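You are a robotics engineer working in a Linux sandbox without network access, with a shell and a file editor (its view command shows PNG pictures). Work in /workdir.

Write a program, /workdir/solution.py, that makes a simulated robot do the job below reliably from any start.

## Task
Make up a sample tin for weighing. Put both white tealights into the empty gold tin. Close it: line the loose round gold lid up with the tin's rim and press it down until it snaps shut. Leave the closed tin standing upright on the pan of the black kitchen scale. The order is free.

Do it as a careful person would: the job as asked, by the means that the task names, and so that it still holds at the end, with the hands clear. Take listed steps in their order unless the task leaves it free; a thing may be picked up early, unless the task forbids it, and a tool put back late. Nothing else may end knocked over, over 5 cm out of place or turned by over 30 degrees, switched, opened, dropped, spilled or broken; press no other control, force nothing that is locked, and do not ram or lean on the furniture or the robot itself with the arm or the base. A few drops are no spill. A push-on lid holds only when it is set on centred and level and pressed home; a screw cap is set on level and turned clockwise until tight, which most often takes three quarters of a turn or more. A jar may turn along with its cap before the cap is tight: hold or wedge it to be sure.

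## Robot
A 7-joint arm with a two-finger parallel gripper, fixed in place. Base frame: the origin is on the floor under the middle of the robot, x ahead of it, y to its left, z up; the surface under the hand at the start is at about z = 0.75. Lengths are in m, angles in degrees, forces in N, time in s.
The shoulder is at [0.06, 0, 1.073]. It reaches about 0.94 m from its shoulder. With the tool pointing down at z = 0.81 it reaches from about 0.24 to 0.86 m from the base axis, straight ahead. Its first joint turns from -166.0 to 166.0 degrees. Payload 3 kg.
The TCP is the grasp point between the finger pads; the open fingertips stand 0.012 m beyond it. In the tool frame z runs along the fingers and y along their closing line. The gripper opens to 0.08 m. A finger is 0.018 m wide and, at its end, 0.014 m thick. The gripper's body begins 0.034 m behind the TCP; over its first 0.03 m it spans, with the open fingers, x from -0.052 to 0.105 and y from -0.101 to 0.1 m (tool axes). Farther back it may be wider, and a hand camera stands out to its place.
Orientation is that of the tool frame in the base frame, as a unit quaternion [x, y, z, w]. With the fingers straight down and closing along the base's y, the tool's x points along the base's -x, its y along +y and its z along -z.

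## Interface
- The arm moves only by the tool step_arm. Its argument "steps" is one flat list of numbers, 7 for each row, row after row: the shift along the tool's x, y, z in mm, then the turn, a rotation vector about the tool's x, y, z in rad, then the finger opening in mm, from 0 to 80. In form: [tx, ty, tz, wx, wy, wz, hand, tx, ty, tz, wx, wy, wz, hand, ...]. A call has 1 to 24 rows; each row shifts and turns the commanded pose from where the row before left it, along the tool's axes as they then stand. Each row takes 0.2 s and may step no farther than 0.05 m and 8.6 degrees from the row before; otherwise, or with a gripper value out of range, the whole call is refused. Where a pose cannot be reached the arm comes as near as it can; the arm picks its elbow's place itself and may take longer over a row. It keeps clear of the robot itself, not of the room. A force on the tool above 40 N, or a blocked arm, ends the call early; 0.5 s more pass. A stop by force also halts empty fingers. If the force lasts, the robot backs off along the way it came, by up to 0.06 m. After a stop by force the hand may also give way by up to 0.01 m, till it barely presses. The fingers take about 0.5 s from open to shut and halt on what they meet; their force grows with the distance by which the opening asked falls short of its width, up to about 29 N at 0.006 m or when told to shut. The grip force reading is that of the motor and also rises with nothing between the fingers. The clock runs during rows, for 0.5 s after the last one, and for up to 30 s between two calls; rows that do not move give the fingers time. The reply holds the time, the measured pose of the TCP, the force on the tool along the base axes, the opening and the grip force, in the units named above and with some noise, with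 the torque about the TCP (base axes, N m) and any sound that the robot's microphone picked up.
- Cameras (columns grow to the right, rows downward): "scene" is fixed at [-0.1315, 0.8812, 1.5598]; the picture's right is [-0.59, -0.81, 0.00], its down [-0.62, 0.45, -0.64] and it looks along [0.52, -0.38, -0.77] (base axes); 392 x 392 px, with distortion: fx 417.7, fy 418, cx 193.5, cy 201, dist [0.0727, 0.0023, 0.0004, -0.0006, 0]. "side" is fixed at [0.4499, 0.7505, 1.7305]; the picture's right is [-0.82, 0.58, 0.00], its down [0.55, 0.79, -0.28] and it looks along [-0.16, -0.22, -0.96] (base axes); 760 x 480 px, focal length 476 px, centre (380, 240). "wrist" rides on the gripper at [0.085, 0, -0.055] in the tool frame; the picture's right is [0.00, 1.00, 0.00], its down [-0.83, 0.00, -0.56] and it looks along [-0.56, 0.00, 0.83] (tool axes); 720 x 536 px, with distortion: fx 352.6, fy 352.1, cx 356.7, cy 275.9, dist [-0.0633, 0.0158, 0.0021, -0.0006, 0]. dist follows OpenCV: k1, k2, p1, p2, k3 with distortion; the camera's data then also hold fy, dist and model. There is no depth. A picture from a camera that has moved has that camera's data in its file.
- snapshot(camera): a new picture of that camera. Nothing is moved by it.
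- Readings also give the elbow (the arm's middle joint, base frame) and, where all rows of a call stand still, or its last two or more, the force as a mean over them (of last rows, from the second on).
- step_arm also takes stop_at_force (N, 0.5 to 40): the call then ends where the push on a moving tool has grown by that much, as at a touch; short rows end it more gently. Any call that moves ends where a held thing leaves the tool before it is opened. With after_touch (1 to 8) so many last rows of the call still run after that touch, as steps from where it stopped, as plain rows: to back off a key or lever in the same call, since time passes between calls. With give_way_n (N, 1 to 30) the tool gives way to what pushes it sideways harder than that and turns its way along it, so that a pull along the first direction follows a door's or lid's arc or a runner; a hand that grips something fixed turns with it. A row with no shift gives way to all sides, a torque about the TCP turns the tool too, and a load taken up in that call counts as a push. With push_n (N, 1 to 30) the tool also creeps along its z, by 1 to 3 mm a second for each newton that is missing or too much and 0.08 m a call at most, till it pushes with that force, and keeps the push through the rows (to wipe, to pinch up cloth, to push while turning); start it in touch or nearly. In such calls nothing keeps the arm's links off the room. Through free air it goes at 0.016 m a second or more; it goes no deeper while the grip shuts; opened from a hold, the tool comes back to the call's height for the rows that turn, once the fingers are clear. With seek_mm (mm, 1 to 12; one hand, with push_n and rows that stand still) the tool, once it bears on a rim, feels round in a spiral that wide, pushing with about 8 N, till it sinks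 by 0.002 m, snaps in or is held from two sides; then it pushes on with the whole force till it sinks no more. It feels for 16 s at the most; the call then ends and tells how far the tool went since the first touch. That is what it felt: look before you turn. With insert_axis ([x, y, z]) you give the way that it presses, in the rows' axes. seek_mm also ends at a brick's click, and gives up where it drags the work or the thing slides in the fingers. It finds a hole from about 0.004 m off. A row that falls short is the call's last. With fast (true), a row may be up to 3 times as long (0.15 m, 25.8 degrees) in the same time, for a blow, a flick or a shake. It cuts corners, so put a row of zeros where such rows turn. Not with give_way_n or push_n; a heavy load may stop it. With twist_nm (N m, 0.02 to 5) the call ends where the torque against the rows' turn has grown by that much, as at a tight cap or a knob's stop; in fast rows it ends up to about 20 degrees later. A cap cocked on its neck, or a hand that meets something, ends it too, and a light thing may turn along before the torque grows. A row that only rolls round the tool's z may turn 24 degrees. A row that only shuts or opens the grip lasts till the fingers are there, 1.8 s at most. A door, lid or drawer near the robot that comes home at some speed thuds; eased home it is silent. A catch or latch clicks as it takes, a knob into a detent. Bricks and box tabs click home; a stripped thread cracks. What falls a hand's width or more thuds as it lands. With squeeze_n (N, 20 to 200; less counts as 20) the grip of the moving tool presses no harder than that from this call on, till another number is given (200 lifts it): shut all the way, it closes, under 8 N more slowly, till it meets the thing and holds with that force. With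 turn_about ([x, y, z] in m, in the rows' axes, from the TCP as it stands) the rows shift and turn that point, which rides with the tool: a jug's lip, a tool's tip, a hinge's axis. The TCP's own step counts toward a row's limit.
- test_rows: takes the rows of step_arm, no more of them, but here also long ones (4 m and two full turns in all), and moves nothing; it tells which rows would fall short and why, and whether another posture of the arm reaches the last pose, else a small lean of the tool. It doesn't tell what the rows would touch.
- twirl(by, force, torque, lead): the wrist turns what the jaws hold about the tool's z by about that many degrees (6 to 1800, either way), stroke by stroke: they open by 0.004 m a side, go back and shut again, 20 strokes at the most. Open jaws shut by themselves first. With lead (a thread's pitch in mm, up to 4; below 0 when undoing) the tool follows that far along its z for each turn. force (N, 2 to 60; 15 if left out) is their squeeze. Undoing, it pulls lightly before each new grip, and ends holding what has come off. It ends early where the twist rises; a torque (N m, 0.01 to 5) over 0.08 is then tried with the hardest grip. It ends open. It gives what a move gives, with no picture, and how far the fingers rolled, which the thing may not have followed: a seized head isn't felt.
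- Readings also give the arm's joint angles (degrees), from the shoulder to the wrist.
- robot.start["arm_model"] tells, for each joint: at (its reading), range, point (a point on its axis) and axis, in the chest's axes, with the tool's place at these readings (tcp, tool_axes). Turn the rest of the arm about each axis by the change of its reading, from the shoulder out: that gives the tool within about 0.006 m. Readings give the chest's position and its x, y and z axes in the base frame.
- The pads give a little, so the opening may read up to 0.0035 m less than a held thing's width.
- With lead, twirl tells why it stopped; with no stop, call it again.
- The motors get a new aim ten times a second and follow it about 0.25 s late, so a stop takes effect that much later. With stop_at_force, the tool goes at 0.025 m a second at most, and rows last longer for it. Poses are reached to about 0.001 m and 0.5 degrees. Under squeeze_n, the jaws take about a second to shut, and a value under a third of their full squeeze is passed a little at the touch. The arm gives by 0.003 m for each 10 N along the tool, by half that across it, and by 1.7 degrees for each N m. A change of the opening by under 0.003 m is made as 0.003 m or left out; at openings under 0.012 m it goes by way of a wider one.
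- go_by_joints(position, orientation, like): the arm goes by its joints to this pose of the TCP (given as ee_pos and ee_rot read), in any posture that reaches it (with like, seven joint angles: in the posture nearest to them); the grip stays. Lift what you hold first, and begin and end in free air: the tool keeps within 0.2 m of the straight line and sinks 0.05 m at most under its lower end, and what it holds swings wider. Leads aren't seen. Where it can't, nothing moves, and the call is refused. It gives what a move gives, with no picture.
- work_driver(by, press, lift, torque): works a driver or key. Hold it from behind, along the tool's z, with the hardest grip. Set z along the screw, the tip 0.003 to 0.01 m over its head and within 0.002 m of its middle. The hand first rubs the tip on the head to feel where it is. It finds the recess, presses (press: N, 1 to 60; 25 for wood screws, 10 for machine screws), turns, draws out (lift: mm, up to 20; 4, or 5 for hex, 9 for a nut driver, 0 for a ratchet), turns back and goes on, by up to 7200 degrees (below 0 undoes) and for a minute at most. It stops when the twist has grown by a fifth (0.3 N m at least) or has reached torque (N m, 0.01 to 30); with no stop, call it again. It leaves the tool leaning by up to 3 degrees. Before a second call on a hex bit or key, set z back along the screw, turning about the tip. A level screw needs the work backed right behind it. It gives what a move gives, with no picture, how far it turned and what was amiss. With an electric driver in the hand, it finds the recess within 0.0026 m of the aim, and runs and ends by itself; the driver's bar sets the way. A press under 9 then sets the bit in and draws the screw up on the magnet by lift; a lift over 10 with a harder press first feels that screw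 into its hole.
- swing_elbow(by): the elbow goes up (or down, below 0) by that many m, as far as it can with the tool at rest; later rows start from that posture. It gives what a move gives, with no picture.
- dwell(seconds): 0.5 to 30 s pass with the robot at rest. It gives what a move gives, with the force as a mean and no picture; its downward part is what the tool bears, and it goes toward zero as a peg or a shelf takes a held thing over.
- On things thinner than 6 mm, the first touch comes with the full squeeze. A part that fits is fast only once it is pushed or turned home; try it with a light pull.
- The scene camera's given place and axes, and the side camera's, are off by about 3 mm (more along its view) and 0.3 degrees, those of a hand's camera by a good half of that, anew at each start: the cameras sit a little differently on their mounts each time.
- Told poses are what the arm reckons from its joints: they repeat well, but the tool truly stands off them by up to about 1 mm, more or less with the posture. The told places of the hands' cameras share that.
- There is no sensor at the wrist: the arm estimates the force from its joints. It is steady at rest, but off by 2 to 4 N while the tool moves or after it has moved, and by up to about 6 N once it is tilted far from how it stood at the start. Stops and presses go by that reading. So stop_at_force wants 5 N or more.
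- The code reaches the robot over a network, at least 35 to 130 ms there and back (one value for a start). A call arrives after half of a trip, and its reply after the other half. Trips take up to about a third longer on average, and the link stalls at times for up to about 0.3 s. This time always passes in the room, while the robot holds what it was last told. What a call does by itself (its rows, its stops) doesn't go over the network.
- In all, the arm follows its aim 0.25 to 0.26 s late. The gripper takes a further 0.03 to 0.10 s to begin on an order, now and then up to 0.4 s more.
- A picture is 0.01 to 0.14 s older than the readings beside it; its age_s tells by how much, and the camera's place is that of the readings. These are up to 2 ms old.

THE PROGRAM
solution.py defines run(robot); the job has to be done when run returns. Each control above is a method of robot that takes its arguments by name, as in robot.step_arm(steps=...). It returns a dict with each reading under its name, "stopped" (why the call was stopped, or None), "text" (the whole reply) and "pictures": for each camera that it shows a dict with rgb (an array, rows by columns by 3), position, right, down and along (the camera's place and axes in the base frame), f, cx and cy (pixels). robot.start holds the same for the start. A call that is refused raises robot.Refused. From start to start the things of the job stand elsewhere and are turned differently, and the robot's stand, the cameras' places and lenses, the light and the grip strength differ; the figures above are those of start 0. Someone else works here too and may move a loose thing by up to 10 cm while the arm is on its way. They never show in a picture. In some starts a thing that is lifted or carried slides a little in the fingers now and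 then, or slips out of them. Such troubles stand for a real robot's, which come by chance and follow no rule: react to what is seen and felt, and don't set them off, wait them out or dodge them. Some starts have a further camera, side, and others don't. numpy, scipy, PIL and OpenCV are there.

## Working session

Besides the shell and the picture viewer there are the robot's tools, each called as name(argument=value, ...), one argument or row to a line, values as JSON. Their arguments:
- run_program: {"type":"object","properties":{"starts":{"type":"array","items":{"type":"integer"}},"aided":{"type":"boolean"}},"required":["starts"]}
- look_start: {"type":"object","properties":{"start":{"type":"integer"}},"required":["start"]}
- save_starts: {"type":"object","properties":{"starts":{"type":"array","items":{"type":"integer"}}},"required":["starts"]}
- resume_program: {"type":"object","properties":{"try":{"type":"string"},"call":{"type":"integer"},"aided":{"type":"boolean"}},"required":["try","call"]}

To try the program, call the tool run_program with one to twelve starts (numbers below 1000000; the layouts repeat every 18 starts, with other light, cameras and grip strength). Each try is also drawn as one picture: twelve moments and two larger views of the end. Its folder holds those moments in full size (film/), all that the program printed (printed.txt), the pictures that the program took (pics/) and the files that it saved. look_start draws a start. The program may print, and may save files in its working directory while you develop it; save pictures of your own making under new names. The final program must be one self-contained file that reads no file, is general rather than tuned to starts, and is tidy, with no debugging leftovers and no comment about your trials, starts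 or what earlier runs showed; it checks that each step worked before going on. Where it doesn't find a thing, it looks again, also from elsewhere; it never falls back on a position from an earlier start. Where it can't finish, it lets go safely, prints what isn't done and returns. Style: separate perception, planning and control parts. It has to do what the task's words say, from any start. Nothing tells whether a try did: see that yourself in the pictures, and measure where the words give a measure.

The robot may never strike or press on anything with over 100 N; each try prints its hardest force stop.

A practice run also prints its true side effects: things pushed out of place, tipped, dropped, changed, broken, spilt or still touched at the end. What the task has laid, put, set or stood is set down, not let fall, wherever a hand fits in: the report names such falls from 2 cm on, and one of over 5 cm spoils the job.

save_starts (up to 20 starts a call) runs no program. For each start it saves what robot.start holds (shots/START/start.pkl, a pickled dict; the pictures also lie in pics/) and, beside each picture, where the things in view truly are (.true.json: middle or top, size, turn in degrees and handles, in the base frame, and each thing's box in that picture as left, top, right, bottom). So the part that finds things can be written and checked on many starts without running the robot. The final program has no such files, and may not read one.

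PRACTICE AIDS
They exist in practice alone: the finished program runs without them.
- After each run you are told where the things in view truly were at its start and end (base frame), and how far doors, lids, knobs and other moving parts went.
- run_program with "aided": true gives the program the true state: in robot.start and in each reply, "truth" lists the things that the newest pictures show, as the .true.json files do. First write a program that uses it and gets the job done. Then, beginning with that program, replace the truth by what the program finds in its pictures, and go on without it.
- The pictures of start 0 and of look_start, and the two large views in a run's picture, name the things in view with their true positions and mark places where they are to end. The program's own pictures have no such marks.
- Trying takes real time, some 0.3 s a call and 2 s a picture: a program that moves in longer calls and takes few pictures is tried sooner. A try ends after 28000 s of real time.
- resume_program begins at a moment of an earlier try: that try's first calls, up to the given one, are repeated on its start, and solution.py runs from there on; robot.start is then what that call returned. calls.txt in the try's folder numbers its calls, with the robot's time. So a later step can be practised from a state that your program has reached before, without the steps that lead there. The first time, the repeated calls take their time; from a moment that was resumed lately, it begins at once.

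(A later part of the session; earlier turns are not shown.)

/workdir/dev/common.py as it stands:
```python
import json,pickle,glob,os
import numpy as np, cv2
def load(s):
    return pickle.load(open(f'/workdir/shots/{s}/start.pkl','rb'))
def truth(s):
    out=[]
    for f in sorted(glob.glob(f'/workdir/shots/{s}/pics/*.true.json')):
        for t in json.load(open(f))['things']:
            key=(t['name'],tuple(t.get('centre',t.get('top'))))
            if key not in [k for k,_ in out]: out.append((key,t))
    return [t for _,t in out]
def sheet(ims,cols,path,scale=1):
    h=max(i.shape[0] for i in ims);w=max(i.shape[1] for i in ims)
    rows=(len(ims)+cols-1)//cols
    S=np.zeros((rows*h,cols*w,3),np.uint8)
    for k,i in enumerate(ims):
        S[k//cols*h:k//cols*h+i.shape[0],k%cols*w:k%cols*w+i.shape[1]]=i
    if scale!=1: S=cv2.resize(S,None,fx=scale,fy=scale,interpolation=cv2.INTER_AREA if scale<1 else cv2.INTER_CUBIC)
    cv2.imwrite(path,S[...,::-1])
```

run_program(
  starts=[17,3,11,15,7,16],
  aided=true,
)

```text
start 17: the program ran to its end; ended at 89 s after 97 calls; force stops 0; side effects: none; picture: runs/007_start17/film.png
truly, at the start (base frame, m): tealight middle [0.42, 0.52, 0.758], turned 0.0 degrees; candle tin middle [0.28, 0.55, 0.773], turned 0.0 degrees; tealight middle [0.18, 0.67, 0.758], turned 0.0 degrees; kitchen scale pan top [0.4, 0.788, 0.768], turned 0.0 degrees; tin lid middle [0.15, 0.55, 0.755], turned 0.0 degrees; short candle wick middle [-0.095, 0.73, 0.756], turned 96.0 degrees; wooden wick holder middle [-0.005, 0.74, 0.751], turned 95.0 degrees; wooden wick holder middle [-0.035, 0.74, 0.751], turned 88.0 degrees; short candle wick middle [-0.12, 0.73, 0.756], turned 93.0 degrees; short candle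 wick middle [-0.146, 0.73, 0.756], turned 90.0 degrees
truly, at the end (base frame, m): tealight middle [0.392, 0.792, 0.78], turned 13.0 degrees; candle tin middle [0.398, 0.786, 0.791], turned -3.0 degrees; tealight middle [0.389, 0.788, 0.797], turned -9.0 degrees; kitchen scale pan top [0.4, 0.788, 0.768], turned 0.0 degrees; tin lid middle [0.398, 0.786, 0.812], turned 25.0 degrees; kitchen scale middle [0.4, 0.77, 0.759], turned 0.0 degrees; kitchen scale tare button middle [0.455, 0.684, 0.769], slid to -0.0 (shut 0.0, open 0.002); stirring stick middle [0.253, 0.91, 0.829], turned 0.0 degrees; stirrer pot middle [0.23, 0.91, 0.79], turned 0.0 degrees; wax pellet tub middle [0.33, 1.03, 0.803], turned 0.0 degrees; fragrance bottle cap middle [0.124, 0.949, 0.805], turned 14.0 degrees; fragrance bottle middle [0.124, 0.949, 0.779], turned 14.0 degrees; dial middle [0.5, 1.05, 0.798], turned to 0.0 degrees (shut 0.0, open 355.0); fragrance bottle cap middle [0.062, 0.931, 0.805], turned 2.0 degrees; kitchen timer middle [0.5, 1.05, 0.767], turned 0.0 degrees; melter power switch middle [0.724, 0.857, 0.81], turned to 90.0 degrees (shut 0.0, open 90.0)
truly, parts that move: kitchen scale tare button slides from 0 (shut) to 2 (open) mm: -0 at the start, -0 to -0 on the way, -0 at the end; melter power switch turns from 0 (shut) to 90 (open) degrees: 90 at the start, 90 to 90 on the way, 90 at the end; dial turns from 0 (shut) to 355 (open) degrees: 0 at the start, 0 to 0 on the way, 0 at the end
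   grip 0 0.0367 31.9
   grip 48 0.0478 0.0
   grip 0 0.0367 32.2
   grip 48 0.0484 0.0
   errs [[0.1, 0.8, 0.1], [-0.3, -0.7, 0.2], [-0.2, -0.8, 0.0]]
   grip 0 0.0703 32.3
   errs [[0.5, -1.2, 0.3], [0.0, 0.9, 0.7], [0.0, -0.2, -0.9], [0.0, 0.6, 0.4], [0.5, -0.4, 0.2]]
   ! 64.3 [0.2797 0.5498 0.8032] stopped in row 8: the force on the tool changed by as much as was asked; the commanded pose now lies on the row's line, as far along as the tool got None
touch (0, 0) [0.2797 0.5498 0.8032]
   ! 66.6 [0.2803 0.5505 0.8018] None snap
push [0.2803 0.5505 0.8018] [0.3, -1.7, 15.6]
ease [0.2801 0.5502 0.802 ] [2.0, 2.4, 4.0]
   grip 80 0.08 0.1
   errs [[0.1, 0.2, 0.4]]
   grip 0 0.0646 31.9
[([0.278, 0.549, 0.816], 1), ([0.278, 0.549, 0.836], 1)]
[([0.399, 0.787, 0.81], 1), ([0.399, 0.786, 0.831], 1)] [64.2, 73.4, 5.3, 44.4, -6.4, 42.3, 2.1]
   ! 84.6 [0.3997 0.7874 0.7967] stopped in row 9: the force on the tool changed by as much as was asked; the commanded pose now lies on the row's line, as far along as the tool got None
   grip 80 0.0796 0.1

start 3: the program ran to its end; ended at 145 s after 183 calls; force stops 0; side effects: none; picture: runs/007_start3/film.png
truly, at the start (base frame, m): tealight middle [0.27, 0.47, 0.758], turned 0.0 degrees; candle tin middle [0.13, 0.5, 0.773], turned 0.0 degrees; tealight middle [0.03, 0.62, 0.758], turned 0.0 degrees; kitchen scale pan top [0.25, 0.738, 0.768], turned 0.0 degrees; tin lid middle [0.0, 0.5, 0.755], turned 0.0 degrees
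truly, at the end (base frame, m): tealight middle [0.27, 0.47, 0.758], turned 0.0 degrees; candle tin middle [0.13, 0.5, 0.773], turned 0.0 degrees; tealight middle [0.03, 0.62, 0.758], turned 0.0 degrees; kitchen scale pan top [0.25, 0.738, 0.768], turned 0.0 degrees; tin lid middle [0.0, 0.5, 0.755], turned 0.0 degrees; wooden wick holder middle [-0.155, 0.69, 0.751], turned 95.0 degrees; wooden wick holder middle [-0.185, 0.69, 0.751], turned 88.0 degrees; short candle wick middle [-0.245, 0.68, 0.756], turned 96.0 degrees; short candle wick middle [-0.27, 0.68, 0.756], turned 93.0 degrees; short candle wick middle [-0.296, 0.68, 0.756], turned 90.0 degrees
truly, parts that move: kitchen scale tare button slides from 0 (shut) to 2 (open) mm: -0 at the start, -0 to -0 on the way, -0 at the end
 214.8], [-205.3, -179.8, 214.8]]
   errs [[-96.9, -240.1, 177.0], [-96.9, -240.1, 177.0], [-96.9, -240.1, 177.0]]
   errs [[-96.9, -240.1, 257.0], [-96.9, -240.1, 257.0], [-96.9, -240.1, 257.0]]
   errs [[-96.9, -240.1, 274.0], [-96.9, -240.1, 274.0], [-96.9, -240.1, 274.0]]
   grip 0 0.0 28.1
   errs [[-96.1, -236.8, 191.3], [-96.2, -237.0, 191.4], [-96.2, -237.0, 191.4]]
   errs [[-201.5, -154.6, 170.4], [-201.5, -154.6, 170.4], [-201.5, -154.6, 170.4]]
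   errs [[-196.2, -117.0, 211.4], [-196.2, -117.0, 211.4], [-196.2, -117.0, 211.4]]
   errs [[-196.2, -117.0, 230.4], [-196.2, -117.0, 230.4], [-196.2, -117.0, 230.4]]
   grip 48 0.0479 0.0
   errs [[-196.2, -117.0, 201.4], [-196.2, -117.0, 201.4], [-196.2, -117.0, 201.4]]
   errs [[-204.6, -176.7, 182.2], [-204.6, -176.7, 182.2], [-204.6, -176.7, 182.2]]
   errs [[-66.2, -117.0, 150.4], [-66.2, -117.0, 150.4], [-66.2, -117.0, 150.4]]
   errs [[-87.0, -148.8, 205.4], [-87.0, -148.8, 205.4], [-87.0, -148.8, 205.4]]
   errs [[-66.2, -117.0, 230.4], [-66.2, -117.0, 230.4], [-66.2, -117.0, 230.4]]
   errs [[-66.2, -117.0, 261.4], [-66.2, -117.0, 261.4], [-66.2, -117.0, 261.4]]
   grip 0 0.0 29.6
   errs [[-65.8, -116.9, -82.8], [-65.8, -116.9, -82.8], [-65.8, -116.9, -82.8]]
   errs [[-201.1, -154.5, -103.8], [-201.1, -154.5, -103.8], [-201.1, -154.5, -103.8]]
   errs [[-195.8, -116.9, -46.3], [-195.8, -116.9, -46.3], [-195.8, -116.9, -46.3], [-195.8, -116.9, -46.3], [-195.8, -116.9, -46.3]]
   ! 114.4 [-0.0655  0.3835  0.7626] stopped in row 4: the force on the tool changed by as much as was asked; the commanded pose now lies on the row's line, as far along as the tool got None
touch (0, 0) [-0.0655  0.3835  0.7626]
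push [-0.0655  0.3835  0.7624] [0.1, -5.2, 14.8]
ease [-0.0655  0.3837  0.7634] [0.6, -1.4, 0.6]
   grip 80 0.0799 0.0
   errs [[-200.8, -154.2, -60.6], [-200.8, -154.3, -60.6], [-200.8, -154.3, -60.6]]
   errs [[-195.5, -116.7, -36.6], [-195.5, -116.6, -36.6], [-195.5, -116.6, -36.6]]
   errs [[-195.5, -116.6, -11.6], [-195.5, -116.6, -11.6], [-195.5, -116.7, -11.6]]
   grip 0 0.0 29.6
[([0.13, 0.5, 0.773], 0), ([0.0, 0.5, 0.755], 0)]
   errs [[-301.7, -299.8, -29.9], [-301.7, -299.8, -29.9], [-301.7, -299.8, -29.9]]
   errs [[-315.8, -354.4, -5.4], [-315.8, -354.4, -5.4], [-315.8, -354.4, -5.4]]
[([0.13, 0.5, 0.773], 0), ([0.0, 0.5, 0.755], 0)] [20.1, -79.9, 99.7, 146.5, 92.7, 78.7, 27.8]
   grip 80 0.0799 0.0
   errs [[-294.8, -275.7, -90.3], [-294.8, -275.7, -90.4], [-294.8, -275.7, -90.4]]

start 11: the program ran to its end; ended at 94 s after 95 calls; force stops 0; side effects: none; picture: runs/007_start11/film.png
truly, at the start (base frame, m): tealight middle [0.523, 0.212, 0.758], turned -45.0 degrees; candle tin middle [0.445, 0.332, 0.773], turned -45.0 degrees; tealight middle [0.46, 0.488, 0.758], turned -45.0 degrees; kitchen scale pan top [0.699, 0.416, 0.768], turned -45.0 degrees; tin lid middle [0.354, 0.424, 0.755], turned -45.0 degrees; kitchen scale tare button middle [0.664, 0.303, 0.769], slid to -0.0 (shut 0.0, open 0.002)
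truly, at the end (base frame, m): tealight middle [0.7, 0.42, 0.78], turned -37.0 degrees; candle tin middle [0.7, 0.417, 0.791], turned -53.0 degrees; tealight middle [0.696, 0.423, 0.797], turned -64.0 degrees; kitchen scale pan top [0.699, 0.416, 0.768], turned -45.0 degrees; tin lid middle [0.7, 0.417, 0.812], turned -28.0 degrees; kitchen scale tare button middle [0.664, 0.303, 0.769], slid to -0.0 (shut 0.0, open 0.002); kitchen scale middle [0.686, 0.403, 0.759], turned -45.0 degrees; stirring stick middle [0.681, 0.606, 0.829], turned -45.0 degrees; stirrer pot middle [0.665, 0.622, 0.79], turned -45.0 degrees; wax pellet tub middle [0.82, 0.636, 0.803], turned -45.0 degrees; fragrance bottle cap middle [0.617, 0.725, 0.805], turned -31.0 degrees; dial middle [0.955, 0.53, 0.798], turned to 0.0 degrees (shut 0.0, open 355.0); fragrance bottle middle [0.617, 0.725, 0.779], turned -31.0 degrees; melter power switch middle [0.977, 0.236, 0.81], turned to 90.0 degrees (shut 0.0, open 90.0); kitchen timer middle [0.955, 0.53, 0.767], turned -45.0 degrees; fragrance bottle middle [0.561, 0.756, 0.779], turned -43.0 degrees
truly, parts that move: kitchen scale tare button slides from 0 (shut) to 2 (open) mm: -0 at the start, -0 to -0 on the way, -0 at the end; dial turns from 0 (shut) to 355 (open) degrees: 0 at the start, 0 to 0 on the way, 0 at the end; melter power switch turns from 0 (shut) to 90 (open) degrees: 90 at the start, 90 to 90 on the way, 90 at the end; melter thermostat turns from 0 (shut) to 135 (open) degrees: 45 at the start, 45 to 45 on the way, 45 at the end; wax tap turns from 0 (shut) to 90 (open) degrees: 0 at the start, 0 to 0 on the way, 0 at the end
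   grip 0 0.0365 39.8
   grip 48 0.0475 0.0
   grip 0 0.0366 39.6
   grip 48 0.0477 0.1
   errs [[-0.2, 0.2, -0.3]]
   grip 0 0.0701 39.8
   errs [[0.1, -0.4, 0.0], [0.2, -0.5, 0.1], [-0.5, 1.0, -0.1], [0.3, -0.4, 0.1], [0.2, -0.3, 0.1]]
   ! 66.6 [0.4453 0.3319 0.8036] stopped in row 8: the force on the tool changed by as much as was asked; the commanded pose now lies on the row's line, as far along as the tool got None
touch (0, 0) [0.4453 0.3319 0.8036]
   ! 69.2 [0.446  0.3329 0.8019] None snap
push [0.446  0.3329 0.8019] [-1.5, -2.8, 14.6]
ease [0.4459 0.3328 0.8021] [1.1, -0.3, 3.2]
   grip 80 0.08 0.0
   errs [[0.0, -0.4, -0.5]]
   grip 0 0.0654 39.8
[([0.445, 0.333, 0.815], 2), ([0.444, 0.333, 0.835], 2)]
[([0.7, 0.416, 0.81], 2), ([0.699, 0.417, 0.83], 2)] [34.2, 49.8, -1.3, 89.1, 2.3, 21.2, -1.7]
   ! 89.6 [0.7001 0.4163 0.7968] stopped in row 9: the force on the tool changed by as much as was asked; the commanded pose now lies on the row's line, as far along as the tool got None
   grip 80 0.08 0.1

start 15: the program ran to its end; ended at 107 s after 117 calls; force stops 0; side effects: none; picture: runs/007_start15/film.png
truly, at the start (base frame, m): tealight middle [0.37, -0.22, 0.758], turned -90.0 degrees; candle tin middle [0.4, -0.08, 0.773], turned -90.0 degrees; tealight middle [0.52, 0.02, 0.758], turned -90.0 degrees; kitchen scale pan top [0.638, -0.2, 0.768], turned -90.0 degrees; stirring stick middle [0.76, -0.053, 0.829], turned -90.0 degrees; kitchen scale middle [0.62, -0.2, 0.759], turned -90.0 degrees; tin lid middle [0.4, 0.05, 0.755], turned -90.0 degrees; stirrer pot middle [0.76, -0.03, 0.79], turned -90.0 degrees; kitchen scale tare button middle [0.534, -0.255, 0.769], slid to -0.0 (shut 0.0, open 0.002); fragrance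 bottle cap middle [0.799, 0.076, 0.805], turned -76.0 degrees; fragrance bottle cap middle [0.781, 0.138, 0.805], turned -88.0 degrees; wooden wick holder middle [0.59, 0.205, 0.751], turned 5.0 degrees; fragrance bottle middle [0.799, 0.076, 0.779], turned -76.0 degrees; fragrance bottle middle [0.781, 0.138, 0.779], turned -88.0 degrees; wooden wick holder middle [0.59, 0.235, 0.751], turned -2.0 degrees; fragrance bottle cap middle [0.775, 0.2, 0.805], turned -100.0 degrees
truly, at the end (base frame, m): tealight middle [0.636, -0.206, 0.78], turned -82.0 degrees; candle tin middle [0.637, -0.199, 0.791], turned -95.0 degrees; tealight middle [0.629, -0.196, 0.797], turned -122.0 degrees; kitchen scale pan top [0.638, -0.2, 0.768], turned -90.0 degrees; tin lid middle [0.637, -0.199, 0.812], turned -76.0 degrees; kitchen scale middle [0.62, -0.2, 0.759], turned -90.0 degrees; kitchen scale tare button middle [0.534, -0.255, 0.769], slid to -0.0 (shut 0.0, open 0.002); stirring stick middle [0.76, -0.053, 0.829], turned -90.0 degrees; stirrer pot middle [0.76, -0.03, 0.79], turned -90.0 degrees; wax pellet tub middle [0.88, -0.13, 0.803], turned -90.0 degrees; fragrance bottle cap middle [0.799, 0.076, 0.805], turned -76.0 degrees; fragrance bottle middle [0.799, 0.076, 0.779], turned -76.0 degrees; dial middle [0.9, -0.3, 0.798], turned to 0.0 degrees (shut 0.0, open 355.0); kitchen timer middle [0.9, -0.3, 0.767], turned -90.0 degrees; melter power switch middle [0.707, -0.524, 0.81], turned to 90.0 degrees (shut 0.0, open 90.0); wooden wick holder middle [0.59, 0.205, 0.751], turned 5.0 degrees
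truly, parts that move: kitchen scale tare button slides from 0 (shut) to 2 (open) mm: -0 at the start, -0 to -0 on the way, -0 at the end; dial turns from 0 (shut) to 355 (open) degrees: 0 at the start, 0 to 0 on the way, 0 at the end; melter power switch turns from 0 (shut) to 90 (open) degrees: 90 at the start, 90 to 90 on the way, 90 at the end
   grip 0 0.0366 35.3
   grip 48 0.0477 0.0
   grip 0 0.0366 34.7
   grip 48 0.0477 0.1
   errs [[0.4, 0.2, 0.2]]
   grip 0 0.0701 35.1
   errs [[0.1, -0.3, 0.2]]
   ! 59.1 [ 0.4    -0.0799  0.809 ] stopped in row 5: the force on the tool changed by as much as was asked; the commanded pose now lies on the row's line, as far along as the tool got None
touch (0, 0) [ 0.4    -0.0799  0.809 ]
   errs [[0.3, 0.2, 0.5], [-0.1, 0.1, 0.4], [-0.3, 0.7, -1.2], [-0.2, -0.7, 0.5], [-0.2, -0.6, 0.5]]
   ! 65.6 [ 0.4017 -0.0801  0.8065] stopped in row 7: the force on the tool changed by as much as was asked; the commanded pose now lies on the row's line, as far along as the tool got None
touch (np.float64(1.2), np.float64(0.0)) [ 0.4017 -0.0801  0.8065]
   errs [[0.0, -0.8, 0.3], [0.5, 0.2, 0.1], [-0.5, 0.6, 0.2], [0.2, -0.7, -0.8], [0.5, 0.4, 0.4]]
   ! 71.6 [ 0.4002 -0.0786  0.8099] stopped in row 4: the force on the tool changed by as much as was asked; the commanded pose now lies on the row's line, as far along as the tool got None
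touch (np.float64(0.6000000000000001), np.float64(1.0392304845413263)) [ 0.4002 -0.0786  0.8099]
   errs [[-0.2, -0.2, 0.7], [-0.4, 0.1, -0.2], [-0.4, 0.1, -0.2], [0.8, -0.4, -0.1], [-0.2, -0.0, -0.4]]
   ! 78.4 [ 0.3985 -0.0791  0.8029] stopped in row 8: the force on the tool changed by as much as was asked; the commanded pose now lies on the row's line, as far along as the tool got None
touch (np.float64(-0.5999999999999998), np.float64(1.0392304845413265)) [ 0.3985 -0.0791  0.8029]
   ! 80.6 [ 0.3998 -0.0787  0.8017] None snap
push [ 0.3998 -0.0787  0.8017] [-0.4, -3.0, 14.5]
ease [ 0.399  -0.0792  0.804 ] [0.1, -0.7, 1.2]
   grip 80 0.0798 0.1
   errs [[8.8, -2.5, 5.3], [7.5, -1.6, 4.4], [6.5, -2.2, 3.9]]
   errs [[-0.4, 0.1, 0.3]]
   grip 0 0.0637 35.1
[([0.398, -0.078, 0.815], 4), ([0.397, -0.078, 0.836], 4)]
[([0.638, -0.199, 0.81], 5), ([0.636, -0.199, 0.831], 5)] [-69.9, 45.8, 47.1, 118.4, -79.7, 25.4, 54.3]
   ! 102.5 [ 0.638  -0.1995  0.7985] stopped in row 8: the force on the tool changed by as much as was asked; the commanded pose now lies on the row's line, as far along as the tool got None
   grip 80 0.0795 0.1

start 7: the program ran to its end; ended at 129 s after 140 calls; force stops 0; side effects: none; picture: runs/007_start7/film.png
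truly, at the start (base frame, m): tealight middle [0.32, 0.52, 0.758], turned 0.0 degrees; candle tin middle [0.18, 0.55, 0.773], turned 0.0 degrees; tealight middle [0.08, 0.67, 0.758], turned 0.0 degrees; kitchen scale pan top [0.3, 0.788, 0.768], turned 0.0 degrees
truly, at the end (base frame, m): tealight middle [0.301, 0.791, 0.78], turned 12.0 degrees; candle tin middle [0.301, 0.79, 0.791], turned -3.0 degrees; tealight middle [0.3, 0.789, 0.797], turned -13.0 degrees; kitchen scale pan top [0.3, 0.788, 0.768], turned 0.0 degrees; tin lid middle [0.301, 0.79, 0.813], turned 26.0 degrees; kitchen scale tare button middle [0.355, 0.684, 0.769], slid to -0.0 (shut 0.0, open 0.002); kitchen scale middle [0.3, 0.77, 0.759], turned 0.0 degrees; stirring stick middle [0.153, 0.91, 0.829], turned 0.0 degrees; stirrer pot middle [0.13, 0.91, 0.79], turned 0.0 degrees; wax pellet tub middle [0.23, 1.03, 0.803], turned 0.0 degrees; fragrance bottle cap middle [0.024, 0.949, 0.805], turned 14.0 degrees; fragrance bottle middle [0.024, 0.949, 0.779], turned 14.0 degrees; dial middle [0.4, 1.05, 0.798], turned to 0.0 degrees (shut 0.0, open 355.0); melter power switch middle [0.624, 0.857, 0.81], turned to 90.0 degrees (shut 0.0, open 90.0); kitchen timer middle [0.4, 1.05, 0.767], turned 0.0 degrees; fragrance bottle cap middle [-0.038, 0.931, 0.805], turned 2.0 degrees
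truly, parts that move: kitchen scale tare button slides from 0 (shut) to 2 (open) mm: -0 at the start, -0 to -0 on the way, -0 at the end; dial turns from 0 (shut) to 355 (open) degrees: 0 at the start, 0 to 0 on the way, 0 at the end; melter power switch turns from 0 (shut) to 90 (open) degrees: 90 at the start, 90 to 90 on the way, 90 at the end
w's line, as far along as the tool got None
touch (np.float64(1.2), np.float64(0.0)) [0.1808 0.5508 0.8103]
   errs [[-0.1, -0.3, 0.6], [-0.2, -0.4, 0.3], [0.0, 0.8, -0.8], [-0.2, -0.3, 0.1], [-0.2, -0.3, 0.0]]
   ! 76.9 [0.1806 0.5516 0.81  ] stopped in row 5: the force on the tool changed by as much as was asked; the commanded pose now lies on the row's line, as far along as the tool got None
touch (np.float64(0.6000000000000001), np.float64(1.0392304845413263)) [0.1806 0.5516 0.81  ]
   errs [[1.1, 0.4, -0.2], [-0.2, -0.3, -0.5], [-0.2, -0.6, 0.6], [-0.1, 0.8, -0.4], [0.2, 0.3, 0.7]]
   ! 83.6 [0.1795 0.5513 0.8101] stopped in row 5: the force on the tool changed by as much as was asked; the commanded pose now lies on the row's line, as far along as the tool got None
touch (np.float64(-0.5999999999999998), np.float64(1.0392304845413265)) [0.1795 0.5513 0.8101]
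   errs [[-0.6, -0.1, 0.2], [0.4, -0.5, 0.5], [0.4, 0.6, -0.8], [-0.7, -0.2, 0.3], [0.6, -0.2, 0.2]]
   ! 90.2 [0.1794 0.5504 0.8102] stopped in row 5: the force on the tool changed by as much as was asked; the commanded pose now lies on the row's line, as far along as the tool got None
touch (np.float64(-1.2), np.float64(1.4695761589768238e-16)) [0.1794 0.5504 0.8102]
   errs [[-0.1, 0.6, 0.4], [-0.2, -0.3, 0.3], [-0.3, -0.3, -0.7], [-0.1, 0.8, 0.2], [0.6, -0.3, 0.5]]
   ! 96.9 [0.1798 0.5495 0.8102] stopped in row 5: the force on the tool changed by as much as was asked; the commanded pose now lies on the row's line, as far along as the tool got None
touch (np.float64(-0.6000000000000005), np.float64(-1.039230484541326)) [0.1798 0.5495 0.8102]
   errs [[0.3, 0.1, -0.4], [0.2, 0.1, -0.3]]
   ! 101.0 [0.1805 0.5491 0.8107] stopped in row 5: the force on the tool changed by as much as was asked; the commanded pose now lies on the row's line, as far along as the tool got None
touch (np.float64(0.6000000000000001), np.float64(-1.0392304845413263)) [0.1805 0.5491 0.8107]
push [0.1809 0.5505 0.8095] [-1.2, -0.7, 16.0]
ease [0.1812 0.5493 0.81  ] [0.1, 2.4, 4.4]
   grip 80 0.08 0.0
   errs [[0.2, -0.1, -1.2], [0.1, -0.4, 0.1]]
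   grip 0 0.0638 33.0
[([0.182, 0.551, 0.813], 0), ([0.182, 0.551, 0.835], 0)]
[([0.301, 0.79, 0.806], 0), ([0.301, 0.79, 0.828], 0)] [70.4, 61.8, 3.9, 66.2, -5.2, 32.3, 2.4]
   ! 124.5 [0.2994 0.789  0.7995] stopped in row 9: the force on the tool changed by as much as was asked; the commanded pose now lies on the row's line, as far along as the tool got None
   grip 80 0.08 0.1

start 16: the program ran to its end; ended at 93 s after 96 calls; force stops 0; side effects: none; picture: runs/007_start16/film.png
truly, at the start (base frame, m): tealight middle [0.27, 0.42, 0.758], turned 0.0 degrees; candle tin middle [0.13, 0.45, 0.773], turned 0.0 degrees; tealight middle [0.03, 0.57, 0.758], turned 0.0 degrees; kitchen scale pan top [0.25, 0.688, 0.768], turned 0.0 degrees; tin lid middle [0.0, 0.45, 0.755], turned 0.0 degrees; short candle wick middle [-0.245, 0.63, 0.756], turned 96.0 degrees; wooden wick holder middle [-0.155, 0.64, 0.751], turned 95.0 degrees; wooden wick holder middle [-0.185, 0.64, 0.751], turned 88.0 degrees; short candle wick middle [-0.27, 0.63, 0.756], turned 93.0 degrees; short candle wick middle [-0.296, 0.63, 0.756], turned 90.0 degrees
truly, at the end (base frame, m): tealight middle [0.248, 0.69, 0.78], turned 12.0 degrees; candle tin middle [0.25, 0.688, 0.791], turned -6.0 degrees; tealight middle [0.249, 0.69, 0.797], turned -19.0 degrees; kitchen scale pan top [0.25, 0.688, 0.768], turned 0.0 degrees; tin lid middle [0.25, 0.688, 0.812], turned 18.0 degrees; kitchen scale tare button middle [0.305, 0.584, 0.769], slid to -0.0 (shut 0.0, open 0.002); kitchen scale middle [0.25, 0.67, 0.759], turned 0.0 degrees; stirring stick middle [0.103, 0.81, 0.829], turned 0.0 degrees; stirrer pot middle [0.08, 0.81, 0.79], turned 0.0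 degrees; wax pellet tub middle [0.18, 0.93, 0.803], turned 0.0 degrees; fragrance bottle cap middle [-0.026, 0.849, 0.805], turned 14.0 degrees; fragrance bottle middle [-0.026, 0.849, 0.779], turned 14.0 degrees; dial middle [0.35, 0.95, 0.798], turned to 0.0 degrees (shut 0.0, open 355.0); melter power switch middle [0.574, 0.757, 0.81], turned to 90.0 degrees (shut 0.0, open 90.0); kitchen timer middle [0.35, 0.95, 0.767], turned 0.0 degrees; fragrance bottle cap middle [-0.088, 0.831, 0.805], turned 2.0 degrees
truly, parts that move: kitchen scale tare button slides from 0 (shut) to 2 (open) mm: -0 at the start, -0 to -0 on the way, -0 at the end; dial turns from 0 (shut) to 355 (open) degrees: 0 at the start, 0 to 0 on the way, 0 at the end; melter power switch turns from 0 (shut) to 90 (open) degrees: 90 at the start, 90 to 90 on the way, 90 at the end
   grip 0 0.0365 43.9
   errs [[-0.9, 0.5, -0.3], [-0.2, -0.6, 0.0]]
   grip 48 0.0475 0.1
   grip 0 0.0365 44.1
   grip 48 0.0483 0.0
   errs [[0.3, 0.2, -0.4]]
   grip 0 0.0696 43.7
   errs [[1.1, 0.3, 0.8], [-0.1, -0.1, -0.4], [-0.2, -0.3, 0.5], [0.1, 0.0, -0.8], [-0.2, -0.1, 0.3]]
   ! 66.4 [0.1295 0.4503 0.8037] stopped in row 8: the force on the tool changed by as much as was asked; the commanded pose now lies on the row's line, as far along as the tool got None
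touch (0, 0) [0.1295 0.4503 0.8037]
   ! 68.7 [0.1303 0.4511 0.8021] None snap
push [0.1303 0.4511 0.8021] [-1.1, -3.8, 13.8]
ease [0.1306 0.4507 0.8023] [2.3, 0.0, 2.5]
   grip 80 0.0795 0.0
   errs [[-0.1, -0.1, 0.4]]
   grip 0 0.0688 43.9
[([0.13, 0.451, 0.812], 0), ([0.13, 0.451, 0.833], 0)]
[([0.25, 0.688, 0.807], 0), ([0.25, 0.688, 0.828], 0)] [97.8, 46.5, -23.1, 100.4, 42.5, 19.8, -28.6]
   ! 88.2 [0.2505 0.6875 0.7988] stopped in row 8: the force on the tool changed by as much as was asked; the commanded pose now lies on the row's line, as far along as the tool got None
   grip 80 0.0798 0.0
```

```bash
cd /workdir/dev; python3 - <<'E'
from common import *
for s,rng in ((3,range(0,7)),(15,list(range(0,10))+[24,25,26]),(16,range(0,10))):
    print(s, load(s)['joint angles'])
    for f in sorted(glob.glob(f'../runs/007_start{s}/*.pkl')):
        if int(os.path.basename(f)[:3]) not in rng or 'scene' in f: continue
        r=pickle.load(open(f,'rb'))['read']
        print(os.path.basename(f),r['ee_pos'],r['joint angles'],r['elbow'],{k:v for k,v in r.items() if k not in ('stopped','text','time_s','ee_pos','ee_rot','ft_force','ft_torque','gripper_width','finger_force','joint angles','elbow','chest position','chest axes',"joints allow a turn about the tool's z of")})
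for f in sorted(glob.glob(f'../runs/007_start7/*lid*.pkl')):
    d=pickle.load(open(f,'rb')); print(os.path.basename(f),d['read']['ee_pos'],d['read']['gripper_width'],[(t['centre'],t['tilt']) for t in d['truth'] if t['name'] in('candle tin','tin lid')])
E
grep -h MOVED ../runs/007*/printed.txt
```

```text
3 [62.7, -34.9, 50.7, 132.2, 27.5, 73.6, 99.4]
000_survey.pkl [-0.0775, 0.3753, 1.1077] [23.5, -73.7, 57.2, 134.5, 55.5, 102.1, 44.1] [-0.2339, -0.052, 1.2051] {'out of reach, approached as far as the arm can': "row 1 (row 1: the arm would meet the robot's body; short by 0.033 m and 6.0 degrees)"}
001_survey.pkl [-0.0684, 0.3795, 1.1051] [5.7, -95.8, 52.7, 131.9, 67.4, 123.8, 24.6] [-0.2639, 0.0329, 1.0909] {'out of reach, approached as far as the arm can': "row 1 (row 1: the arm would meet the robot's body; short by 0.011 m and 8.0 degrees)"}
003_cal.pkl [-0.0684, 0.3795, 1.1051] [5.7, -95.8, 52.7, 131.9, 67.4, 123.8, 24.6] [-0.2639, 0.0329, 1.0909] {'out of reach, approached as far as the arm can': "row 1 (row 1: the arm would meet the robot's body; short by 0.019 m and 8.0 degrees)"}
004_cal.pkl [-0.0684, 0.3795, 1.1051] [5.7, -95.8, 52.7, 131.9, 67.4, 123.8, 24.6] [-0.2639, 0.0329, 1.0909] {'out of reach, approached as far as the arm can': "row 1 (row 1: the arm would meet the robot's body; short by 0.035 m and 6.0 degrees)"}
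005_cal.pkl [-0.0684, 0.3795, 1.1051] [5.7, -95.8, 52.7, 131.9, 67.4, 123.8, 24.6] [-0.2639, 0.0329, 1.0909] {'out of reach, approached as far as the arm can': "row 1 (row 1: the arm would meet the robot's body; short by 0.032 m and 6.0 degrees)"}
006_cal.pkl [-0.0684, 0.3795, 1.1051] [5.7, -95.8, 52.7, 131.9, 67.4, 123.8, 24.6] [-0.2639, 0.0329, 1.0909] {'out of reach, approached as far as the arm can': "row 1 (row 1: the arm would meet the robot's body; short by 0.032 m and 1.0 degrees)"}
15 [15.3, -6.7, -20.3, 134.4, -3.0, 52.0, -3.0]
000_survey.pkl [0.4332, -0.1929, 1.08] [1.9, -20.0, -26.9, 134.8, -8.8, 71.5, 7.7] [0.0219, -0.039, 1.3951] {}
001_survey.pkl [0.4795, 0.0064, 1.0804] [15.1, -18.3, -13.1, 134.9, -4.2, 71.0, 3.8] [0.043, -0.0241, 1.3981] {}
003_cal.pkl [0.4057, -0.0711, 0.8955] [17.5, -15.3, -33.2, 164.2, -16.3, 29.6, -57.2] [0.057, -0.0479, 1.396] {}
004_cal.pkl [0.4371, -0.0886, 0.871] [12.0, -3.5, -25.9, 158.5, -3.9, 24.8, 3.0] [0.121, -0.0242, 1.3931] {}
005_cal.pkl [0.3773, -0.075, 0.8655] [11.3, -6.4, -25.6, 159.5, -4.3, 41.2, 2.6] [0.105, -0.0271, 1.3948] {}
006_cal.pkl [0.401, -0.0898, 0.8954] [-1.1, -13.5, -15.3, 164.2, -8.1, 29.3, 74.7] [0.0631, -0.022, 1.399] {}
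007_cal.pkl [0.4049, -0.1176, 0.8708] [-1.3, -6.7, -18.8, 162.6, -4.9, 24.1, 67.7] [0.0999, -0.028, 1.3959] {}
008_tlhi.pkl [0.3697, -0.2207, 0.8968] [-1.3, -10.9, -36.8, 159.4, -13.1, 30.1, 8.9] [0.0638, -0.0501, 1.3958] {}
009_tllo.pkl [0.3707, -0.2199, 0.8172] [1.6, 8.5, -32.6, 158.6, 18.8, 14.9, -13.6] [0.1769, -0.041, 1.375] {}
024_lidtouch.pkl [0.4, -0.0799, 0.809] [30.0, 7.6, -36.9, 163.5, 24.7, 11.1, -17.6] [0.1779, 0.0111, 1.377] {'stopped in row 5': "the force on the tool changed by as much as was asked; the commanded pose now lies on the row's line, as far along as the tool got"}
025_lidtouch.pkl [0.4017, -0.0801, 0.8065] [29.4, 8.5, -35.8, 163.0, 25.2, 11.0, -17.8] [0.182, 0.0129, 1.3759] {'stopped in row 7': "the force on the tool changed by as much as was asked; the commanded pose now lies on the row's line, as far along as the tool got"}
026_lidtouch.pkl [0.4002, -0.0786, 0.8099] [30.2, 7.3, -37.1, 163.6, 23.7, 11.4, -16.9] [0.1759, 0.0101, 1.3781] {'stopped in row 4': "the force on the tool changed by as much as was asked; the commanded pose now lies on the row's line, as far along as the tool got"}
16 [110.4, -8.4, 5.4, 121.9, 0.9, 66.5, 115.3]
000_survey.pkl [0.2235, 0.3869, 1.08] [101.5, -20.9, -31.6, 134.6, -10.6, 71.9, 9.0] [0.1121, -0.0379, 1.393] {}
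001_survey.pkl [0.0218, 0.4194, 1.0793] [113.8, -18.3, -17.0, 134.7, -5.7, 71.1, 5.1] [0.092, -0.0129, 1.398] {}
003_cal.pkl [0.1208, 0.4552, 0.8952] [113.5, 3.3, -30.8, 145.3, 4.3, 31.8, -72.1] [0.0629, 0.098, 1.384] {}
004_cal.pkl [0.1358, 0.488, 0.8712] [121.3, 14.1, -38.5, 138.5, 16.8, 31.3, -11.8] [0.0312, 0.146, 1.364] {}
005_cal.pkl [0.1265, 0.4269, 0.8655] [121.5, 11.3, -39.5, 139.8, 10.0, 46.7, -7.3] [0.0401, 0.1332, 1.3699] {}
006_cal.pkl [0.1399, 0.4519, 0.8949] [129.2, 4.6, -48.5, 144.8, 5.9, 32.8, 64.8] [0.0569, 0.1011, 1.3841] {}
007_cal.pkl [0.1669, 0.4573, 0.871] [126.6, 12.0, -47.6, 142.9, 17.9, 30.4, 52.6] [0.0369, 0.133, 1.3712] {}
008_tlhi.pkl [0.2696, 0.4198, 0.8967] [110.1, 5.8, -45.9, 143.3, 8.0, 32.8, -5.8] [0.0852, 0.104, 1.3819] {}
009_tllo.pkl [0.2705, 0.4204, 0.8162] [102.7, 20.8, -34.9, 141.3, 30.1, 24.4, -21.6] [0.067, 0.182, 1.3441] {}
018_lidhi.pkl [0.0501, 0.5495, 0.8908] 0.0798 [([0.18, 0.55, 0.773], 0), ([0.05, 0.55, 0.755], 0)]
019_lidmid.pkl [0.073, 0.5804, 0.8361] 0.0798 [([0.18, 0.55, 0.773], 0), ([0.05, 0.55, 0.755], 0)]
020_lidlo.pkl [0.0506, 0.5489, 0.8116] 0.0798 [([0.18, 0.55, 0.773], 0), ([0.05, 0.55, 0.755], 0)]
021_lidat.pkl [0.0503, 0.5499, 0.7641] 0.0798 [([0.18, 0.55, 0.773], 0), ([0.05, 0.55, 0.755], 0)]
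022_lidheld.pkl [0.0498, 0.5499, 0.8507] 0.0693 [([0.18, 0.55, 0.773], 0), ([0.05, 0.55, 0.842], 0)]
023_lidtin.pkl [0.1886, 0.5869, 0.87] 0.069 [([0.18, 0.55, 0.773], 0), ([0.189, 0.586, 0.861], 0)]
024_lidtouch.pkl [0.1795, 0.55, 0.8101] 0.069 [([0.18, 0.55, 0.773], 0), ([0.18, 0.549, 0.801], 1)]
025_lidtouch.pkl [0.1808, 0.5508, 0.8103] 0.069 [([0.18, 0.55, 0.773], 0), ([0.181, 0.55, 0.801], 0)]
026_lidtouch.pkl [0.1806, 0.5516, 0.81] 0.069 [([0.181, 0.55, 0.773], 0), ([0.181, 0.551, 0.801], 0)]
027_lidtouch.pkl [0.1795, 0.5513, 0.8101] 0.069 [([0.181, 0.551, 0.773], 0), ([0.18, 0.55, 0.801], 0)]
028_lidtouch.pkl [0.1794, 0.5504, 0.8102] 0.069 [([0.181, 0.551, 0.773], 0), ([0.18, 0.55, 0.801], 1)]
029_lidtouch.pkl [0.1798, 0.5495, 0.8102] 0.069 [([0.181, 0.551, 0.773], 0), ([0.18, 0.549, 0.801], 1)]
030_lidtouch.pkl [0.1805, 0.5491, 0.8107] 0.069 [([0.181, 0.551, 0.773], 0), ([0.181, 0.548, 0.801], 1)]
```

View /workdir/runs/007_start3/film.png

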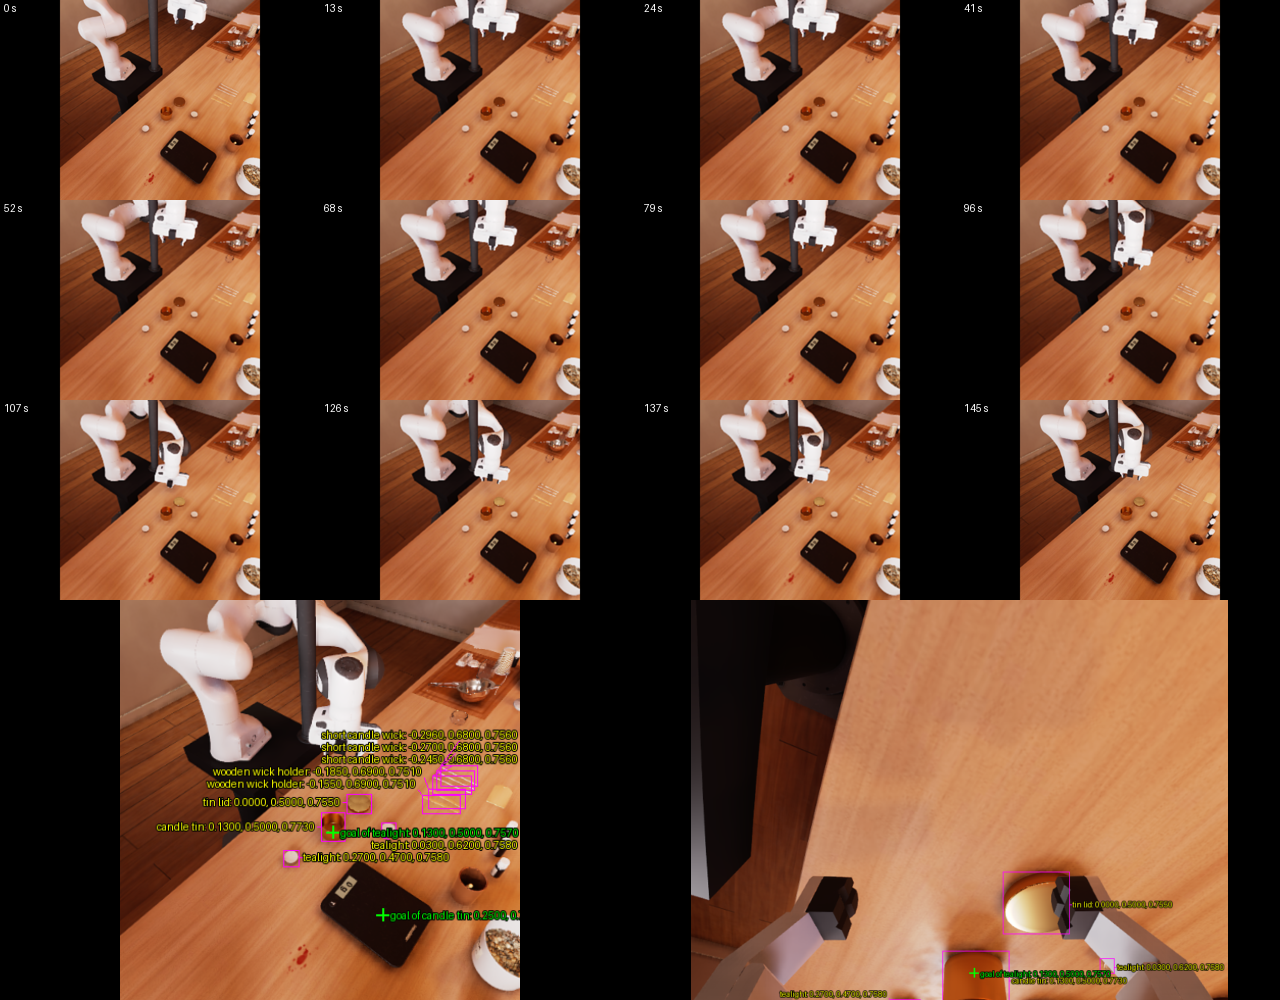

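```bash
cd /workdir/dev; ls ../runs/007_start3/film | head -20 | tr '\n' ' '; python3 - <<'E'
from common import *
for s in list(range(18))+[20,21,23,32,34]:
    d=load(s); print(s,d['ee_pos'],d['joint angles'],d['elbow'])
ims=[cv2.resize(load(s)['pictures']['scene']['rgb'],(536,536)) for s in (3,21,2)]+[load(s)['pictures']['wrist']['rgb'][:,:536] for s in (3,16,2)]
sheet(ims,3,'a.png')
E
```

```text
00_0s.png 01_13s.png 02_24s.png 03_41s.png 04_52s.png 05_68s.png 06_79s.png 07_96s.png 08_107s.png 09_126s.png 10_137s.png 11_145s.png 0 [0.3917, 0.3997, 1.0553] [50.0, -3.8, 0.3, 125.5, 0.0, 58.3, 50.3] [0.0989, 0.0472, 1.3941]
1 [0.061, 0.3937, 1.0878] [71.7, -29.3, 16.4, 144.2, 9.0, 64.2, 82.2] [0.0109, -0.0739, 1.3871]
2 [-0.1217, 0.3537, 1.1171] [55.4, -47.5, 49.4, 137.9, 34.8, 79.7, 86.6] [-0.1029, -0.126, 1.3261]
3 [-0.1759, 0.3708, 1.117] [62.7, -34.9, 50.7, 132.2, 27.5, 73.6, 99.4] [-0.0599, -0.0938, 1.362]
4 [0.1787, 0.4806, 1.0376] [75.0, -6.7, 1.1, 131.6, 0.2, 55.1, 76.0] [0.0701, 0.0439, 1.397]
5 [-0.1269, 0.4734, 1.0376] [49.0, -9.2, 61.0, 128.8, 10.0, 56.2, 104.2] [-0.0022, 0.0389, 1.391]
6 [0.3602, 0.3256, 1.048] [46.9, -16.5, 0.3, 140.2, 0.1, 56.3, 47.2] [0.0521, -0.0068, 1.3989]
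7 [0.4003, 0.3071, 1.0306] [41.8, -12.4, 0.2, 138.9, 0.1, 53.5, 42.0] [0.069, 0.009, 1.399]
8 [0.358, 0.4304, 1.0318] [55.1, -1.6, 0.2, 126.6, 0.0, 55.0, 55.3] [0.1022, 0.0598, 1.391]
9 [0.3572, 0.3284, 1.0682] [47.7, -17.8, 0.2, 138.3, 0.0, 59.4, 47.8] [0.0481, -0.013, 1.399]
10 [0.2741, 0.4591, 1.0966] [64.7, -8.1, 0.3, 124.0, 0.1, 64.1, 65.0] [0.0762, 0.034, 1.3971]
11 [0.4102, 0.1581, 1.0857] [22.1, -29.7, 2.0, 145.9, 1.1, 63.8, 23.3] [-0.0198, -0.029, 1.3882]
12 [0.1939, 0.4261, 1.0651] [72.4, -16.9, 0.2, 138.0, 0.0, 58.9, 72.4] [0.0561, -0.0122, 1.399]
13 [0.5176, 0.0282, 1.0743] [1.9, -15.3, 1.6, 135.0, 0.5, 60.4, 3.2] [0.0561, 0.0022, 1.3999]
14 [-0.0689, 0.4194, 1.0684] [75.6, -21.4, 29.6, 138.7, 11.9, 60.6, 97.6] [0.0091, -0.0373, 1.3931]
15 [0.5467, -0.0449, 1.0172] [15.3, -6.7, -20.3, 134.4, -3.0, 52.0, -3.0] [0.106, -0.017, 1.3959]
16 [-0.163, 0.4568, 1.1132] [110.4, -8.4, 5.4, 121.9, 0.9, 66.5, 115.3] [0.0409, 0.0298, 1.398]
17 [0.0272, 0.4982, 1.0895] [51.2, -11.9, 40.4, 125.9, 8.7, 63.5, 87.2] [0.016, 0.0299, 1.395]
20 [-0.0419, 0.5103, 1.1001] [31.2, -15.3, 65.5, 120.7, 15.1, 66.4, 89.8] [-0.022, 0.038, 1.3869]
21 [0.1212, 0.365, 1.0981] [79.0, -33.0, 1.4, 146.5, 0.8, 66.5, 79.8] [0.0381, -0.1009, 1.383]
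23 [0.1054, 0.5268, 1.0151] [85.3, 0.4, -0.2, 126.8, 0.1, 52.7, 85.0] [0.067, 0.0839, 1.3877]
32 [0.1441, 0.4753, 1.0955] [78.5, -12.2, 1.3, 128.6, 0.3, 63.6, 79.7] [0.061, 0.014, 1.3989]
34 [0.0118, 0.5467, 1.0754] [93.7, 0.1, 1.3, 117.8, 0.0, 62.2, 95.0] [0.0529, 0.0827, 1.3891]
```

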